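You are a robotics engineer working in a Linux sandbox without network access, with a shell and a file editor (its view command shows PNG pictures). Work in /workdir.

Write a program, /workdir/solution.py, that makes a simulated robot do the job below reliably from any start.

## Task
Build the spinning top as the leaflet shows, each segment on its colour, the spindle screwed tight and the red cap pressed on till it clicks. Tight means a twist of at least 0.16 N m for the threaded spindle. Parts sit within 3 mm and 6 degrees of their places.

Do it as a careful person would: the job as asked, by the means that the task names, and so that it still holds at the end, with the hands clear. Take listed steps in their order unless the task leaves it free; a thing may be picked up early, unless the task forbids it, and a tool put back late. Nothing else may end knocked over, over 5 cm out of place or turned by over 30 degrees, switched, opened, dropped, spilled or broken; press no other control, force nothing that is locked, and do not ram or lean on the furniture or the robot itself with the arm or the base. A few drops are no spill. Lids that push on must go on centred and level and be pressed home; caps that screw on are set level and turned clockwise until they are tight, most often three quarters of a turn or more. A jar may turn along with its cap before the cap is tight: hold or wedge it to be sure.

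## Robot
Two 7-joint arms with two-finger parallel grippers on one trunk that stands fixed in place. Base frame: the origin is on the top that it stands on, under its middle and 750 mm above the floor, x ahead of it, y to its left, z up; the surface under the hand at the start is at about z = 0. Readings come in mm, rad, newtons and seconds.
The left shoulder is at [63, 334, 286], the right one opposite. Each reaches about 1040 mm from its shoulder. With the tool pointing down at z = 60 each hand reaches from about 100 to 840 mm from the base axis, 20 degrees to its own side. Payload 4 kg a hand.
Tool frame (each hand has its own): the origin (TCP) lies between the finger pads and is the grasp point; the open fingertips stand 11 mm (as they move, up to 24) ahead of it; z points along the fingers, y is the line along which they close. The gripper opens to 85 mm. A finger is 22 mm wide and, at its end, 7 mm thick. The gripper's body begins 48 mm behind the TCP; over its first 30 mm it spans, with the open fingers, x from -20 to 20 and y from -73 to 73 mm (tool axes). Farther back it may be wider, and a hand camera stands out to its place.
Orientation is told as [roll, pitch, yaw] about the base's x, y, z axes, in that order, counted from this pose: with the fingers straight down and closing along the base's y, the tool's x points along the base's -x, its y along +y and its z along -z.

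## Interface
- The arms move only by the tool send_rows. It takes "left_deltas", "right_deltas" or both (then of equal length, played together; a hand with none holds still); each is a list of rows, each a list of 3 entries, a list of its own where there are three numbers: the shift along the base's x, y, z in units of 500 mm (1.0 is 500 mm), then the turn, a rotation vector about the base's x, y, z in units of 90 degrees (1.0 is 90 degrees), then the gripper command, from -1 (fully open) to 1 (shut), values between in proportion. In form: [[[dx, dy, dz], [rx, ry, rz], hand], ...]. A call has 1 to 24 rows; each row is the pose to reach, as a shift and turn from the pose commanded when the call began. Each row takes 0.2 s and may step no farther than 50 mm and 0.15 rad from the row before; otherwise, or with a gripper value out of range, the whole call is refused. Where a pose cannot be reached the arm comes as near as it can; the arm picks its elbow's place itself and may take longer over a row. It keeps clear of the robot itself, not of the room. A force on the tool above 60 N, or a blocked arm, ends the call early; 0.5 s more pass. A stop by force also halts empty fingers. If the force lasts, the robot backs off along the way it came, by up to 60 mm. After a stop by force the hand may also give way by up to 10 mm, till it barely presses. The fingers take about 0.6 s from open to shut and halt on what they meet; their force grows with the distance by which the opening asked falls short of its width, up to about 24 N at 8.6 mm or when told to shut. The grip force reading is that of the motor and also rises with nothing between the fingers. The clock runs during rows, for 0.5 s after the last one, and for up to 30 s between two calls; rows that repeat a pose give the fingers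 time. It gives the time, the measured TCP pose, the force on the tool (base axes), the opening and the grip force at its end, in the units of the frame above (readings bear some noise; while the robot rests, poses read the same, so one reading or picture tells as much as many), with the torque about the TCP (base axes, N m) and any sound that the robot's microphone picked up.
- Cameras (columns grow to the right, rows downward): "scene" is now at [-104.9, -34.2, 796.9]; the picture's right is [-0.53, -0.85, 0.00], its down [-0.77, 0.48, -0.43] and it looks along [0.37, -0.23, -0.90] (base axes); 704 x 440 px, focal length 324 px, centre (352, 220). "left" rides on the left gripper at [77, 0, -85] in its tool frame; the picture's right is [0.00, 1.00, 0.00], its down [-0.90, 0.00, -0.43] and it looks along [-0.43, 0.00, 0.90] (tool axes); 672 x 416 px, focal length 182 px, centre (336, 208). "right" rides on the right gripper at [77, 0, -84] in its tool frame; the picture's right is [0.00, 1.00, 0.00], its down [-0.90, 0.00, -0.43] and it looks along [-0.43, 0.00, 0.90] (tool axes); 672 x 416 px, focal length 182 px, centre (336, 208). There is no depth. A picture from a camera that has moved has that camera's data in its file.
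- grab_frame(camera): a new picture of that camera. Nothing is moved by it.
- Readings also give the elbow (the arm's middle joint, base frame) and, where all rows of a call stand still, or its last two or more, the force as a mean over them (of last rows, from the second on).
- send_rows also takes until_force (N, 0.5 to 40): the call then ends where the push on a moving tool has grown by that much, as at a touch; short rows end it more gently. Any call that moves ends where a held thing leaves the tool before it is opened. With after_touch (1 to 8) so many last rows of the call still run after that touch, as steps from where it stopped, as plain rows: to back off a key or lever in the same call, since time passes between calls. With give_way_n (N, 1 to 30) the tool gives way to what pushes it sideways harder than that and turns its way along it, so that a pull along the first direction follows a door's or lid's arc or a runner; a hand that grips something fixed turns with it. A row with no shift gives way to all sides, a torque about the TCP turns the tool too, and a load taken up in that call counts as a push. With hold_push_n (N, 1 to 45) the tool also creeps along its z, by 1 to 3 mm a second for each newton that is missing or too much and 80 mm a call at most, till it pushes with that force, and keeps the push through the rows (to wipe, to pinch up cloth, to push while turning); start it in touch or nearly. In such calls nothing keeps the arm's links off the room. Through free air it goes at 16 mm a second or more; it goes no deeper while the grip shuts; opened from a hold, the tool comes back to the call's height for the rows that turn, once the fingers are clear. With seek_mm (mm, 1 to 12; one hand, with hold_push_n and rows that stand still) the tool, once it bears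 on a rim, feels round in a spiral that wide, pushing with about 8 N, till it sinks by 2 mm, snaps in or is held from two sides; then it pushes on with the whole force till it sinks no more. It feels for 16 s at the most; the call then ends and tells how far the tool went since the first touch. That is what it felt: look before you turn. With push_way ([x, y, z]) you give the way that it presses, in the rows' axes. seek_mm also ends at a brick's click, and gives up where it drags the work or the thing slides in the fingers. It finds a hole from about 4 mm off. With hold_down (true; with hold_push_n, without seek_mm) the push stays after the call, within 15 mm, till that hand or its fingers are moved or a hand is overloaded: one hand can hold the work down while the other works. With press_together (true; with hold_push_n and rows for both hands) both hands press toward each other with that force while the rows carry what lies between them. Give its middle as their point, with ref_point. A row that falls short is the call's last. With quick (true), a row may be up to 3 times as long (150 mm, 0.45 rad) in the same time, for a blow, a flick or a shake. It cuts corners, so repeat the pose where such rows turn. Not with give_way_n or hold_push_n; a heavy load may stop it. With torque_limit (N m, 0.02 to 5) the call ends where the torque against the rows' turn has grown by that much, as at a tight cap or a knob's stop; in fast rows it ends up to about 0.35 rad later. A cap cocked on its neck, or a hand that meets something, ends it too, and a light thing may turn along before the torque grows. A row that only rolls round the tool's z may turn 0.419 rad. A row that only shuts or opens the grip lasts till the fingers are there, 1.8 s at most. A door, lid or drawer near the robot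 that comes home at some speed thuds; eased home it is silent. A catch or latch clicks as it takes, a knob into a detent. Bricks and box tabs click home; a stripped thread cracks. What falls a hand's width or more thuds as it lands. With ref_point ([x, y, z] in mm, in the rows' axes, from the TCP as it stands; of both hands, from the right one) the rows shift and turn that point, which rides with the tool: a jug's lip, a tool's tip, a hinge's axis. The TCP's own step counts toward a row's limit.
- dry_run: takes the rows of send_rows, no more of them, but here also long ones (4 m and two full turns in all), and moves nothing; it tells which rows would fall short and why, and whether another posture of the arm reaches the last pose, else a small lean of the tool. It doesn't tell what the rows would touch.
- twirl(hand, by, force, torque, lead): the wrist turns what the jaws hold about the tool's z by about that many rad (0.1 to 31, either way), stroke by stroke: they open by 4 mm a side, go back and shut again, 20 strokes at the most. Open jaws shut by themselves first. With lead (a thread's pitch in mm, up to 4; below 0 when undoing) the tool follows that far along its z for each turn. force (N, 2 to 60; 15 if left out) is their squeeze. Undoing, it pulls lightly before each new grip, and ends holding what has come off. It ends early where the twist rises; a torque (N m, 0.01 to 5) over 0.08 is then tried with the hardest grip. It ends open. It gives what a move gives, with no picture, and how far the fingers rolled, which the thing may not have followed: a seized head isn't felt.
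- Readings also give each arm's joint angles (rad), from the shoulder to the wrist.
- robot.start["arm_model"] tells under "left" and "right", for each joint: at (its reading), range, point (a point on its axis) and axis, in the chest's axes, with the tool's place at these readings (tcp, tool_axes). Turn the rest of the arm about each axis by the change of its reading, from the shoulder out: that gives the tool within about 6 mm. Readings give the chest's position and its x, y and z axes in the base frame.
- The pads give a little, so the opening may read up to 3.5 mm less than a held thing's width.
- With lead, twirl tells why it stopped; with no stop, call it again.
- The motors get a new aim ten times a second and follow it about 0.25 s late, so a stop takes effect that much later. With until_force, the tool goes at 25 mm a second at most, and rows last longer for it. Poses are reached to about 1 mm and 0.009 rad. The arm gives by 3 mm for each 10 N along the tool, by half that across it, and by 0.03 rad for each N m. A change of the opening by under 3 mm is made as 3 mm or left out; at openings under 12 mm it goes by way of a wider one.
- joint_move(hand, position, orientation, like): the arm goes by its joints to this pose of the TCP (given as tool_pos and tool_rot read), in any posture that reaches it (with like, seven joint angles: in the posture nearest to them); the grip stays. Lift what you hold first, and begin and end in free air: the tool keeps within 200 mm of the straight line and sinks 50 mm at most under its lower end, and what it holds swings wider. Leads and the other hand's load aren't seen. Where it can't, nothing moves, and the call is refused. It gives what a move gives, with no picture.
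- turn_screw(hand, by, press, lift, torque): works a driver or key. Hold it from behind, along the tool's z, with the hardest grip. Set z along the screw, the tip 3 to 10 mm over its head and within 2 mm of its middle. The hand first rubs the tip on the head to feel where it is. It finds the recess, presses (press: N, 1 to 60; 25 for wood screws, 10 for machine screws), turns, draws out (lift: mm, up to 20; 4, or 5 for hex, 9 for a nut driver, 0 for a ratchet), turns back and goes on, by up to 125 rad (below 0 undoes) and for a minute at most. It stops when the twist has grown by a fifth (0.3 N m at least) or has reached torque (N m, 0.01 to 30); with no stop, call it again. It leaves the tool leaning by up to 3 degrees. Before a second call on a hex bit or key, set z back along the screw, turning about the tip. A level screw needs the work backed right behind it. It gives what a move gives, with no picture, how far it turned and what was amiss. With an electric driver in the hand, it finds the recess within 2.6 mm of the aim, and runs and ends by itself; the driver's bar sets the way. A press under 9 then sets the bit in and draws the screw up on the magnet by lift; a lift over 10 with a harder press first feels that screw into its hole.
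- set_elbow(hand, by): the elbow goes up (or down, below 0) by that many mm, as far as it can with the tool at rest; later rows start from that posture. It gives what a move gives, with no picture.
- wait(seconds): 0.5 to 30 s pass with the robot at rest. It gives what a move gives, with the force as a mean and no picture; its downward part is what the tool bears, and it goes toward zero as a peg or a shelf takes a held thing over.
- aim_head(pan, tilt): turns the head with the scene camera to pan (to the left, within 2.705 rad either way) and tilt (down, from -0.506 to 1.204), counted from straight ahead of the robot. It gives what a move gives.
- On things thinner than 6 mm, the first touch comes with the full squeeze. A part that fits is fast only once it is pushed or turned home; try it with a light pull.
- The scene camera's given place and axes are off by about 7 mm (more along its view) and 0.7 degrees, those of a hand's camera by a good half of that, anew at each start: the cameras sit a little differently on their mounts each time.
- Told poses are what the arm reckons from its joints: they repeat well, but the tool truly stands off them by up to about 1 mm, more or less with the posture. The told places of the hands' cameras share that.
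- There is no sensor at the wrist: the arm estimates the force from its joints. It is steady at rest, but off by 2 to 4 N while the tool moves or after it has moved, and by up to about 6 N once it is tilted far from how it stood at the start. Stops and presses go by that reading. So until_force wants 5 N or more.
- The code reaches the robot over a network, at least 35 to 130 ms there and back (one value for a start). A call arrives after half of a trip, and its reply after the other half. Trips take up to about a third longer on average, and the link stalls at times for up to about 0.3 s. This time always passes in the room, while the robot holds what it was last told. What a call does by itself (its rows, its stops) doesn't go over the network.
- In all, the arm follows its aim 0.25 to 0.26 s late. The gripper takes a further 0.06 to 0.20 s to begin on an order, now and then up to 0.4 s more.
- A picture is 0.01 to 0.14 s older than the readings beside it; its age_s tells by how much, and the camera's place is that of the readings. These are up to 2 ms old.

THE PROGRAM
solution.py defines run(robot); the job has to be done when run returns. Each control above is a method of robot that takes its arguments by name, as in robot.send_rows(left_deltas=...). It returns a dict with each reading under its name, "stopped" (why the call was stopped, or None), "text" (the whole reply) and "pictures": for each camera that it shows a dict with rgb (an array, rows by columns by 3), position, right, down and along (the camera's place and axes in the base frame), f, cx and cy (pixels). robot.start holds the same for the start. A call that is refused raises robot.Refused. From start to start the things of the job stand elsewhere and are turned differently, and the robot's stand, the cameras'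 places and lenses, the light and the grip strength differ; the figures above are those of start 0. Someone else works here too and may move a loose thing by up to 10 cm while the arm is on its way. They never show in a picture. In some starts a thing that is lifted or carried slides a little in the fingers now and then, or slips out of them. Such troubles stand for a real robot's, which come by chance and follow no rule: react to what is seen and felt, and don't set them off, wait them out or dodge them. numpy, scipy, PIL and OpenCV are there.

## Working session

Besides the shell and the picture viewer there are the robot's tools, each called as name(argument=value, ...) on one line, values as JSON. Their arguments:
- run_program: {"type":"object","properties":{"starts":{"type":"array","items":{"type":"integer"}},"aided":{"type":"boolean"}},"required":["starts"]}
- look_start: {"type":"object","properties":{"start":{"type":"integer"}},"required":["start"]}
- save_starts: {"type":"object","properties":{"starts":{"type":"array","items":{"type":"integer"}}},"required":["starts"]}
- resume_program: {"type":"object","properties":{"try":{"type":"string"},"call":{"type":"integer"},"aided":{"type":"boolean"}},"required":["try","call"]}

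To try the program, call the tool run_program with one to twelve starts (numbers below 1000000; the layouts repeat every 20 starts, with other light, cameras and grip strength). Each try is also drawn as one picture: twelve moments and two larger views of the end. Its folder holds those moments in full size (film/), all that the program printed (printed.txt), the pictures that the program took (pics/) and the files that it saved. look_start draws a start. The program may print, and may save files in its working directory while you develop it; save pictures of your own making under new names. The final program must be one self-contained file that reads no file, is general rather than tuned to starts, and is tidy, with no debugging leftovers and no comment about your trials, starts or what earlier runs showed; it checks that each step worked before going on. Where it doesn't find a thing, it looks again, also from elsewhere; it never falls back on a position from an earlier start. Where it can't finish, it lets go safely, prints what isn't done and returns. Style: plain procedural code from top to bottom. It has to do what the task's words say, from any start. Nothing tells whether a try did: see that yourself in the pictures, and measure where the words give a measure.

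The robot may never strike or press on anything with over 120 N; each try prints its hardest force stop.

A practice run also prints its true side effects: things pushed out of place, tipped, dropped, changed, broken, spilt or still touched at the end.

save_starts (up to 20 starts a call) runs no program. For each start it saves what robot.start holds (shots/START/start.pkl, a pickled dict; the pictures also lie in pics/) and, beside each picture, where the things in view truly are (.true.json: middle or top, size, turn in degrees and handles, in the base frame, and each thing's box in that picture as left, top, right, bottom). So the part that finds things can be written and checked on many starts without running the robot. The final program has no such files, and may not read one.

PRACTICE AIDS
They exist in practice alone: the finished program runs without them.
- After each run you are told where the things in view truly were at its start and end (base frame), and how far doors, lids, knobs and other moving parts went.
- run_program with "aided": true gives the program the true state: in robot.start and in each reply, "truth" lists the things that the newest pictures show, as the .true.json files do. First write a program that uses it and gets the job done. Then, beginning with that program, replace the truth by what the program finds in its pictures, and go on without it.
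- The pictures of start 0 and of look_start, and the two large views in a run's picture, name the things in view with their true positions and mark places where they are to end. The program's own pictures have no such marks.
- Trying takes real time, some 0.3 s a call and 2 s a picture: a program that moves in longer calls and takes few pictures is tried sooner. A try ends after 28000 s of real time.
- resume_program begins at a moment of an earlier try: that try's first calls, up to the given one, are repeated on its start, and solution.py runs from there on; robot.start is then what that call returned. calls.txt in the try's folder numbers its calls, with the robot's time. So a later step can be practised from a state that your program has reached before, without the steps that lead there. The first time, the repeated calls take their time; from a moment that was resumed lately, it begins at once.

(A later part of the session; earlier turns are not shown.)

```bash
cd /workdir && cat src/d_motion.py src/e_job.py
```

```text
# ---------------------------------------------------------------- moving

class Setback(Exception):
    """A step did not work; the part is looked for and tried anew."""


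def call(control, **arguments):
    job["reading"] = getattr(job["robot"], control)(**arguments)
    if any("sound" in k for k in job["reading"]): print("  SOUND", [(k, v) for k, v in job["reading"].items() if "sound" in k], job["reading"]["clock"])  # DEV
    return job["reading"]


def opening_of(hand):
    return job["reading"][hand + "_grip_width"]


def force_on(hand):
    return np.array(job["reading"][hand + "_force"])


def row(hand, shift=(0, 0, 0), turn=(0, 0, 0)):
    return [[float(v) / 500 for v in shift], [float(v) / (PI / 2) for v in turn], job["grip"][hand]]


def rows_to(hand, poses):
    tool = tool_frame(hand)
    goals = [pose_frame(pose) for pose in poses]
    return [row(hand, goal[:3, 3] - tool[:3, 3], Rotation.from_matrix(goal[:3, :3] @ tool[:3, :3].T).as_rotvec())
            for goal in goals]


def send(hand, rows, **options):
    """Plays rows; True if they all ran."""
    return not call("send_rows", **{hand + "_deltas": rows}, **options)["stopped"]


def shift(hand, by, step=20.0, **options):
    """Moves the hand in a straight line; True if nothing stopped it."""
    count = int(np.ceil(np.linalg.norm(by) / step - 1e-9))
    for done in range(0, count, 24):
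        rows = [row(hand, np.asarray(by, float) * (i + 1) / count) for i in range(min(24, count - done))]
        if not send(hand, rows, **options):
            return False
    return True


def lower(hand, z, step=2.0, force=6.0):
    """Goes straight down to a height, or until the hand meets something; True if it got there."""
    return shift(hand, -UP * max(0, round(tool_frame(hand)[2, 3] - z)), step, until_force=force)


def set_grip(hand, opening):
    job["grip"][hand] = float(np.clip(1 - 2 * opening / 85, -1, 1))
    send(hand, [row(hand)])


def trim(hand, pose):
    """Corrects the hand's pose in the whole millimetres and half degrees in which the arm aims."""
    for _ in range(3):
        tool, goal = tool_frame(hand), pose_frame(pose)
        off = goal[:3, 3] - tool[:3, 3]
        turn = Rotation.from_matrix(goal[:3, :3] @ tool[:3, :3].T).as_rotvec() / np.radians(0.5)
        off, turn = np.round(off) * (abs(off) > 0.56), np.round(turn) * (abs(turn) > 0.65) * np.radians(0.5)
        if np.linalg.norm(off) > 40 or np.linalg.norm(turn) > 0.14:
            raise Setback("the arm is not where it was sent")
        if not (off.any() or turn.any()):
            return
        send(hand, [row(hand, off, turn)])


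def near(hand, pose):
    """The pose with its heading counted from the hand's present one."""
    heading = pose_now(hand)[3]
    return np.r_[pose[:3], heading + wrap(pose[3] - heading), pose[4]]


def in_reach(hand, path):
    """Whether the robot itself says that it can follow a path."""
    picked = np.unique(np.linspace(0, len(path) - 1, 24).round().astype(int))
    try:
        verdict = job["robot"].dry_run(**{hand + "_deltas": rows_to(hand, path[picked])})["text"]
        if "short" in verdict: print("  dry", verdict[:400], path[0], path[-1], job["reading"][hand + "_joint angles"])  # DEV
        return "short" not in verdict
    except job["robot"].Refused:
        import traceback; print("  dry refused", traceback.format_exc()[-300:])  # DEV
        return False


def follow(hand, path):
    path = np.vstack([path, path[-1]])
    for first in range(0, len(path), 20):
        if not send(hand, rows_to(hand, path[first:first + 20])):
            raise Setback("the %s arm was stopped: %s" % (hand, job["reading"]["stopped"]))
        if np.linalg.norm(tool_frame(hand)[:3, 3] - path[first:first + 20][-1, :3]) > 8:
            raise Setback("the %s arm fell short" % hand)


def travel(hand, goal, skip=(), load=None, then=()):
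    """Takes the hand to a pose by a clear way; then are poses that it must be able to go on to."""
    for path, _ in zip(routes(hand, pose_now(hand), goal, opening_of(hand), skip, load), range(5)):
        if in_reach(hand, np.vstack([path] + [np.tile(pose, (len(path) // 20 + 1, 1)) for pose in then])):
            job["away"].add(hand)
            follow(hand, path)
            return True
    print("  no travel", hand, pose_now(hand), goal, clearance(hand, [pose_now(hand), goal], opening_of(hand), skip, load))  # DEV
    return False


def set_posture(hand, pose):
    """Goes by the joints to a pose high above the table, elbow up."""
    tool = pose_frame(pose)
    angles = Rotation.from_matrix(tool[:3, :3] @ FINGERS_DOWN).as_euler("xyz")
    try:
        call("joint_move", hand=hand, position=pose[:3].tolist(), orientation=angles.tolist(),
             like=postures(hand, [pose])[0][0].tolist())
    except job["robot"].Refused:
        return False
    return True


def park(hand):
    """Takes an empty hand to its waiting place."""
    if hand not in job["away"]:
        return
    if not travel(hand, home(hand)):
        shift(hand, UP * max(0.0, home(hand)[2] - tool_frame(hand)[2, 3]), 30)
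    angles = job["reading"][hand + "_joint angles"]
    if abs(angles[2]) > 0.45 or np.linalg.norm((pose_now(hand) - home(hand))[:3]) > 10:
        set_posture(hand, home(hand))
    job["away"].discard(hand)
    job["parked"][hand] = arm_capsules(hand)


def look(camera):
    return view_of(job["robot"].grab_frame(camera=camera)["pictures"][camera], camera)


# ---------------------------------------------------------------- keeping track of the parts

def settle():
    """Gives each loose part the likeliest place at which it has been sighted."""
    things = {}
    for _, name, place in sorted(job["sightings"], key=lambda sighting: -sighting[0]):
        middle = middle_of(name, place)
        taken = [np.linalg.norm((middle - middle_of(n, p))[:2]) < (58 if "lid" in (n, name) else 26)
                 for n, p in things.items()]
        wrong = [n == name and np.linalg.norm((middle - spot)[:2]) < 25 for n, spot in job["mistakes"]]
        if name in job["loose"] and name not in things and not any(taken + wrong):
            things[name] = place
    job["things"] = things


def notice(view, names=None):
    """Notes where a view shows the loose parts."""
    trust = 1.0 if view["camera"] == "scene" else 0.88
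    for name in job["loose"] if names is None else names:
        job["sightings"] += [(trust * share, name, place) for share, place in find_part(view, name)]
    settle()


def record(name, place):
    """Notes a part's place as known, or with None as unknown."""
    job["sightings"] = [sighting for sighting in job["sightings"] if sighting[1] != name]
    if place is not None:
        job["sightings"].append((1.0, name, place))
        job["mistakes"] = [mistake for mistake in job["mistakes"] if mistake[0] != name]
    settle()


def well_known(name):
    return any(share > 0.5 and place is job["things"].get(name) for share, _, place in job["sightings"])


def search(names):
    """Looks over the mat from more and more places until the parts have been sighted."""
    for outward in (0.0, -0.9, 1.3, -1.7, 0.6, 2.0):
        for hand in job["hands"]:
            if all(well_known(name) for name in names):
                break
            if travel(hand, station(hand, outward, 330.0, 270.0)):
                notice(look(hand))
                notice(look("scene"))
                park(hand)
    print("search", names, {n: p[:2, 3].round().tolist() for n, p in job["things"].items()})  # DEV


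def find_fixtures():
    """Finds the mat, the leaflet and the body, and takes the hands out of the way."""
    first = view_of(job["reading"]["pictures"]["scene"], "scene")
    job["mat"] = find_mat(first)
    for hand in HANDS:
        shift(hand, UP * max(0.0, 380 - tool_frame(hand)[2, 3]), 40)
    for hand in sorted(HANDS, key=lambda h: -SIDE[h] * tool_frame(h)[1, 3]) * 2:
        if hand in job["away"] and set_posture(hand, home(hand)):
            job["away"].discard(hand)
    job["parked"] = {hand: arm_capsules(hand) for hand in HANDS}
    views = [first]
    for pan in (0.0, -0.5, 0.5):
        call("aim_head", pan=pan, tilt=1.2)
        views.insert(0, look("scene"))
        job["mat"], leaflet = find_mat(views[0]), find_leaflet(views[0])
        if leaflet is not None:
            job["leaflet"] = leaflet
            body = find_body(views[0])
            if body is not None:
                job["body"] = {camera: body for camera in job["mount"]}
                return views
    raise Setback("the body or the leaflet is not to be seen")


def calibrate(hand):
    """Looks at the body from three sides, which gives its place and the hand camera's error."""
    body, views = job["body"][hand], []
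    poses = np.array([np.r_[body[:2, 3], 160.0, heading, 0.0] for heading in HEADINGS])
    angles = postures(hand, poses)[0]
    easy = np.flatnonzero(pose_costs(hand, poses, 85) < 4)
    for wrist in (-1.9, 0.0, 1.9) if len(easy) else ():
        if travel(hand, poses[easy[np.argmin(abs(angles[easy, 6] - wrist))]]):
            views.append(look(hand))
    park(hand)
    starts = [find_body(view) for view in views]
    starts = [start for start in starts if start is not None]
    if len(views) < 2 or not starts:
        return None
    mount, body, quality = fit_mount(views, starts[len(starts) // 2])
    print("calibrated", hand, mount[:3].round(2), np.degrees(mount[3:]).round(2), body[:3, 3].round(2), round(np.degrees(bearing(body[:3, 0])), 2), round(quality, 2), job["reading"]["clock"])  # DEV
    if quality < 0.6:
        return None
    job["mount"][hand], job["body"][hand] = mount, body
    return [mounted(view, mount) for view in views]


def survey():
    """Finds everything on the table and calibrates the cameras on the body."""
    scene_views, hand_views = find_fixtures(), []
    for hand in HANDS:
        views = calibrate(hand) or calibrate(hand)
        if views:
            job["hands"].append(hand)
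            hand_views += views
    if not job["hands"]:
        raise Setback("the body could not be measured")
    off = (job["body"][job["hands"][0]] - job["body"]["scene"])[:3, 3] * (1, 1, 0)
    job["mount"]["scene"] = np.r_[off @ scene_views[0]["told"][:3, :3], 0, 0, 0]
    job["body"]["scene"] = job["body"][job["hands"][0]]
    job["leaflet"][:2] += off[:2]
    job["mat"] += np.repeat(off[:2], 2)
    for view in scene_views:
        notice(mounted(view, job["mount"]["scene"]))
    for view in hand_views:
        notice(view)
    search(ORDER)


# ---------------------------------------------------------------- taking a part

def table_spread(name, place):
    """How far off a resting part may be, in shift and turn."""
    return 4, 4, 0, 0, 0, 0.15 * (name in SEGMENTS + ("lid",) or lies(place))


def measure(view, name):
    """A resting part's frame from a close view; raises if it is not near where it was thought."""
    expected = job["things"][name]
    fits = [fit_part([view], name, place, table_spread(name, place))
            for _, place in find_part(view, name, middle_of(name, expected), 135.0)[:4]]
    print("  measure", name, [(p[:3, 3].round(2).tolist(), int(round(np.degrees(bearing(p[:3, 1])) - 90)), int(round(np.degrees(lean_of(p)))), float(round(q, 2))) for p, q in fits], job["reading"]["clock"])  # DEV
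    keep("measure", view, name, fits[0][0] if fits else expected)  # DEV
    habit = 0.0 if name in job["fallen"] else 0.25
    place, quality = max(fits, key=lambda f: f[1] + habit * (lies(f[0]) == lies(expected)), default=(None, 0.0))
    if quality < 0.35:
        if not any(share >= 1 and n == name for share, n, _ in job["sightings"]):
            job["mistakes"].append((name, middle_of(name, expected)))
        record(name, None)
        notice(view)
        raise Setback("the %s is not where it was seen" % name)
    if name == "lid" or not (name in SEGMENTS or lies(place)):
        step = PI / 3 if name == "lid" else 1e-3
        turn = wrap(bearing(expected[:3, 1]) - bearing(place[:3, 1]))
        place = place @ frame(axes=turn_z(np.round(turn / step) * step))
    record(name, place)
    return place


def has_moved(name, before, after, by):
    points = np.vstack(SHAPE[name])
    return lies(before) != lies(after) or np.linalg.norm(apply(before, points) - apply(after, points), axis=1).max() > by


def come_over(name):
    """Brings an open hand just over a part, and returns the plan for taking it."""
    for _ in range(6):
        place = job["things"][name]
        for hand, turn, pitch, purpose in grasp_plans(name, place):
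            pose = grasp_pose(name, place, turn, pitch)
            park(other(hand))
            set_grip(hand, grip_of(name, place)[0] + SPARE)
            if travel(hand, raised(pose, 70), then=[pose]):
                break
        else:
            raise Setback("no way to the %s was found" % name)
        print("plan", name, hand, round(np.degrees(turn)), round(np.degrees(pitch)), purpose, pose.round(2).tolist())  # DEV
        view = look(hand)
        seen = measure(view, name)
        notice(view, [n for n in job["loose"] if n != name])
        pose = grasp_pose(name, seen, turn, pitch)
        if has_moved(name, place, seen, 35) or not np.isfinite(column_costs(hand, [pose], opening_of(hand), (name,))):
            continue
        top = apply(seen, np.vstack(SHAPE[name]))[:, 2].max()
        tips = apply(pose_frame(pose), hand_balls(opening_of(hand))[:36, :3])[:, 2].min()
        follow(hand, steps_between(pose_now(hand), near(hand, raised(pose, np.ceil(top + 5 - tips)))))
        if not has_moved(name, seen, measure(look(hand), name), 3):
            return hand, turn, pitch, purpose
        shift(hand, UP * 40)
    raise Setback("the %s does not stay in its place" % name)


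def take(name):
    """Grips a part and lifts it; returns the hand, the part's frame in it, and what it is taken for."""
    hand, turn, pitch, purpose = come_over(name)
    place = job["things"][name]
    pose, width = grasp_pose(name, place, turn, pitch), grip_of(name, place)[0]
    trim(hand, np.r_[pose[:2], tool_frame(hand)[2, 3], pose[3:]])
    if not lower(hand, pose[2], 4.0, 8.0):
        raise Setback("the fingers met something over the %s" % name)
    trim(hand, pose)
    set_grip(hand, 0.0)
    print("  gripped", opening_of(hand), job["reading"][hand + "_gripper_force"], (pose_now(hand) - pose).round(2), force_on(hand))  # DEV
    if not -4.0 < opening_of(hand) - width < 2.5:
        raise Setback("the %s is not in the grip" % name)
    view = look(hand)
    place, quality = fit_part([view], name, place, table_spread(name, place), (3, 2, 1.5, 1.5))
    keep("grip", view, name, place)  # DEV
    held = np.linalg.inv(view["tool"]) @ place
    print("  held", held[:3, 3].round(2), np.degrees(Rotation.from_matrix(held[:3, :3]).as_euler("xyz")).round(1), round(quality, 2))  # DEV
    job["holding"] = (hand, name, held)
    shift(hand, UP * 30)
    return hand, held, release_pitch(place, turn, pitch, purpose), purpose


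def check_hold(hand, name, held):
    """The frame of the part in the hand as the camera shows it now."""
    view = look(hand)
    tool = view["tool"]
    keep("hold", view, name, tool @ held)  # DEV
    for spread in ((0, 0.3, 3, 0, 0, 0.02), (3, 0.5, 3, 0, 0.1, 0.1)):  # DEV
        change, quality = fit(lambda c: [(view, part_features(name, tool @ nudge(held, c)))], spread)  # DEV
        print("  hold", opening_of(hand), change[:3].round(2), np.degrees(change[3:]).round(1), round(quality, 2), job["reading"]["clock"])  # DEV
    if opening_of(hand) < 4:
        raise Setback("the %s slipped out" % name)
    return held


def let_go(hand):
    set_grip(hand, opening_of(hand) + SPARE)
    job["holding"] = None


def put_aside(hand, name, held, pitch):
    """Sets a held part down on a free spot."""
    load = load_points(name, held)
    for pose in spare_places(hand, name, held, pose_now(hand), pitch, opening_of(hand)):
        if travel(hand, raised(pose, 25), (name,), load, then=[pose]):
            break
    else:
        raise Setback("there is no free spot for the %s" % name)
    print("  aside", pose.round(2))  # DEV
    check_hold(hand, name, held)
    trim(hand, raised(pose, 8))
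    lower(hand, pose[2] - 1, 1.0, 5.0)
    print("  down", (pose_now(hand) - pose).round(2), force_on(hand), job["reading"]["stopped"])  # DEV
    record(name, set_down(name, tool_frame(hand) @ held))
    let_go(hand)
    follow(hand, steps_between(pose_now(hand), pose_now(hand) - np.r_[30 * tool_frame(hand)[:3, 2], 0, 0]))
    shift(hand, UP * 60)


# ---------------------------------------------------------------- fitting a part

# Where the spindle meets its thread and the cap its catch.
LANDING_Z = {"spindle": 111.3, "cap": 163.0}
THREAD_PITCH = 1.25
TWIST = 0.25


def underside(hand, held):
    return (tool_frame(hand) @ held)[2, 3]


def bring_over(hand, name, held):
    """Carries a held part to just over its seat, and returns that seat."""
    rise = job["top"] + HOVER - SEAT_Z[name]
    for _, seat in easy_seats(hand, name, held)[:8]:
        pose = pose_of(seat @ np.linalg.inv(held))
        if travel(hand, raised(pose, rise), (name,), load_points(name, held), then=[pose]):
            return seat
    raise Setback("no way to the top was found for the %s" % name)


def slide_down(hand, name, held, z):
    """Lowers a held part until its underside is at z; where it stops early, it feels for the way in."""
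    for feel in (False, False, True, False):
        if feel:
            send(hand, [row(hand)] * 2, hold_push_n=8.0, seek_mm=3.0)
            print("  seek", job["reading"]["text"].split("clock")[0], job["reading"]["stopped"], [(k, v) for k, v in job["reading"].items() if "left" not in k and "right" not in k and k not in ("text", "pictures") and "chest" not in k])  # DEV
        else:
            lower(hand, tool_frame(hand)[2, 3] - underside(hand, held) + z - 2, 3.0, 7.0)
        print("  down", (tool_frame(hand) @ held)[:3, 3], force_on(hand), bool(job["reading"]["stopped"]), job["reading"]["clock"])  # DEV
        if underside(hand, held) < z + 1.3:
            return
    raise Setback("the %s does not go down into its seat" % name)


def screw_tight(hand):
    """Turns the spindle clockwise until the twist has risen."""
    for _ in range(3):
        r = call("twirl", hand=hand, by=25.0, force=20.0, torque=TWIST, lead=THREAD_PITCH)
        print("  twirl", r["stopped"], [(k, v) for k, v in r.items() if "left" not in k and "right" not in k and k not in ("text", "pictures") and "chest" not in k], pose_now(hand), force_on(hand), r[hand + "_wrist_torque"], opening_of(hand), r[hand + "_joint angles"])  # DEV
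        if r["stopped"]:
            print(r["text"])  # DEV
            return


def press_home(hand, held):
    """Presses the cap down until it clicks."""
    for push in (15.0, 25.0, 35.0):
        send(hand, [row(hand)] * 10, hold_push_n=push)
        r = job["reading"]  # DEV
        print("  press", push, (tool_frame(hand) @ held)[:3, 3], force_on(hand), [(k, v) for k, v in r.items() if "left" not in k and "right" not in k and k not in ("text", "pictures") and "chest" not in k])  # DEV


def fit_on(hand, name, held):
    """Carries a held part to the top and puts it in its seat."""
    seat = bring_over(hand, name, held)
    held = check_hold(hand, name, held)
    pose = pose_of(seat @ np.linalg.inv(held))
    if name in ("ballast",) + SEGMENTS:  # DEV
        view = look(hand)  # DEV
        view["fingers"] = view["fingers"] + [apply(view["tool"] @ held, p) for p in SHAPE[name]]  # DEV
        c, q = fit(lambda c: [(view, body_features(nudge(job["body"][hand], c), job["loose"]))], (1.5, 1.5, 0, 0, 0, 0.005), (3, 2, 1.5, 1.5))  # DEV
        print("  body shift", c[:2], np.degrees(c[5]).round(2), round(q, 2), job["reading"][hand + "_joint angles"])  # DEV
    if name in SEGMENTS:
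        lower(hand, pose[2] + 20, 5.0, 8.0)
    trim(hand, raised(pose, max(4, round(min(tool_frame(hand)[2, 3] - pose[2], job["top"] + 8 - SEAT_Z[name])))))
    print("  over", (tool_frame(hand) @ held - seat)[:3, 3], job["reading"]["clock"])  # DEV
    slide_down(hand, name, held, LANDING_Z.get(name, SEAT_Z[name]))
    if name == "spindle":
        screw_tight(hand)
    if name == "cap":
        press_home(hand, held)
    let_go(hand)
    shift(hand, UP * (job["top"] + 30 - tool_frame(hand)[2, 3] + 24).clip(45, 200))
    job["loose"].remove(name)
    job["top"] = max(job["top"], SEAT_Z[name] + np.vstack(SHAPE[name])[:, 2].max())
    settle()
    view = look(hand)  # DEV
    keep("after", view, name, seat)  # DEV
    p, q = fit_part([view], name, seat, (0.3, 0.3, 4, 0, 0, 0.02 * (name in SEGMENTS + ("lid",))))  # DEV
    print("  after", (p - seat)[:3, 3], round(q, 2))  # DEV
    shift(hand, UP * max(0, job["top"] + 45 - tool_frame(hand)[2, 3]))


def mount_part(name):
    """Finds a part, takes it, by way of the table if need be, and fits it."""
    job["sightings"] = [(min(share, 0.55), n, place) for share, n, place in job["sightings"]]
    notice(look("scene"))
    if not well_known(name):
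        search([name])
    if name not in job["things"]:
        job["mistakes"] = []
        raise Setback("the %s is not to be seen" % name)
    for _ in range(4):
        hand, held, pitch, purpose = take(name)
        if purpose == "fit":
            fit_on(hand, name, held)
            park(hand)
            return
        put_aside(hand, name, held, pitch)
    raise Setback("the %s could not be taken the right way" % name)


def withdraw():
    """After a setback: sets down what is held, and takes the hands away."""
    if job["holding"]:
        hand, name, held = job["holding"]
        if opening_of(hand) < 4:
            job["fallen"].add(name)
            record(name, None)
        else:
            shift(hand, UP * max(20.0, job["top"] + HOVER - underside(hand, held)))
            put_aside(hand, name, held, pose_now(hand)[4])
        job["holding"] = None
    for hand in list(job["away"]):
        if job["grip"][hand] > 0.99:
            set_grip(hand, opening_of(hand) + SPARE)
        shift(hand, UP * max(0.0, 130 - tool_frame(hand)[2, 3]))
        park(hand)


def begin(robot):
    job.clear()
    job.update({"robot": robot, "reading": robot.start, "arm model": robot.start["arm_model"],
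                "mount": {camera: np.zeros(6) for camera in HANDS + ("scene",)}, "body": {}, "top": POST_Z,
                "hands": [], "away": set(HANDS), "grip": dict.fromkeys(HANDS, -1.0), "holding": None,
                "loose": list(ORDER), "things": {}, "sightings": [], "mistakes": [], "fallen": set()})
    job["tool in camera"] = {hand: np.linalg.inv(told_frame(robot.start["pictures"][hand])) @ tool_frame(hand)
                             for hand in HANDS}


def keep(tag, view, name, place):  # DEV
    import pickle  # DEV
    job["kept"] = job.get("kept", 0) + 1  # DEV
    pickle.dump(({k: (v.astype(np.uint8) if k == "rgb" else v) for k, v in view.items() if k not in ("colours", "hidden", "screen")}, name, place, {k: v for k, v in job.items() if k in ("body", "mat", "leaflet", "top")}), open("k%02d_%s_%s.pkl" % (job["kept"], name, tag), "wb"))  # DEV


def run(robot):
    begin(robot)
    np.set_printoptions(precision=2, suppress=True, linewidth=200)  # DEV
    survey()
    for name in ORDER:
        for _ in range(5):
            try:
                mount_part(name)
                break
            except Setback as setback:
                print("SETBACK", setback, job["reading"]["clock"])
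                withdraw()
        else:
            break
    print("left to do:", job["loose"])
```

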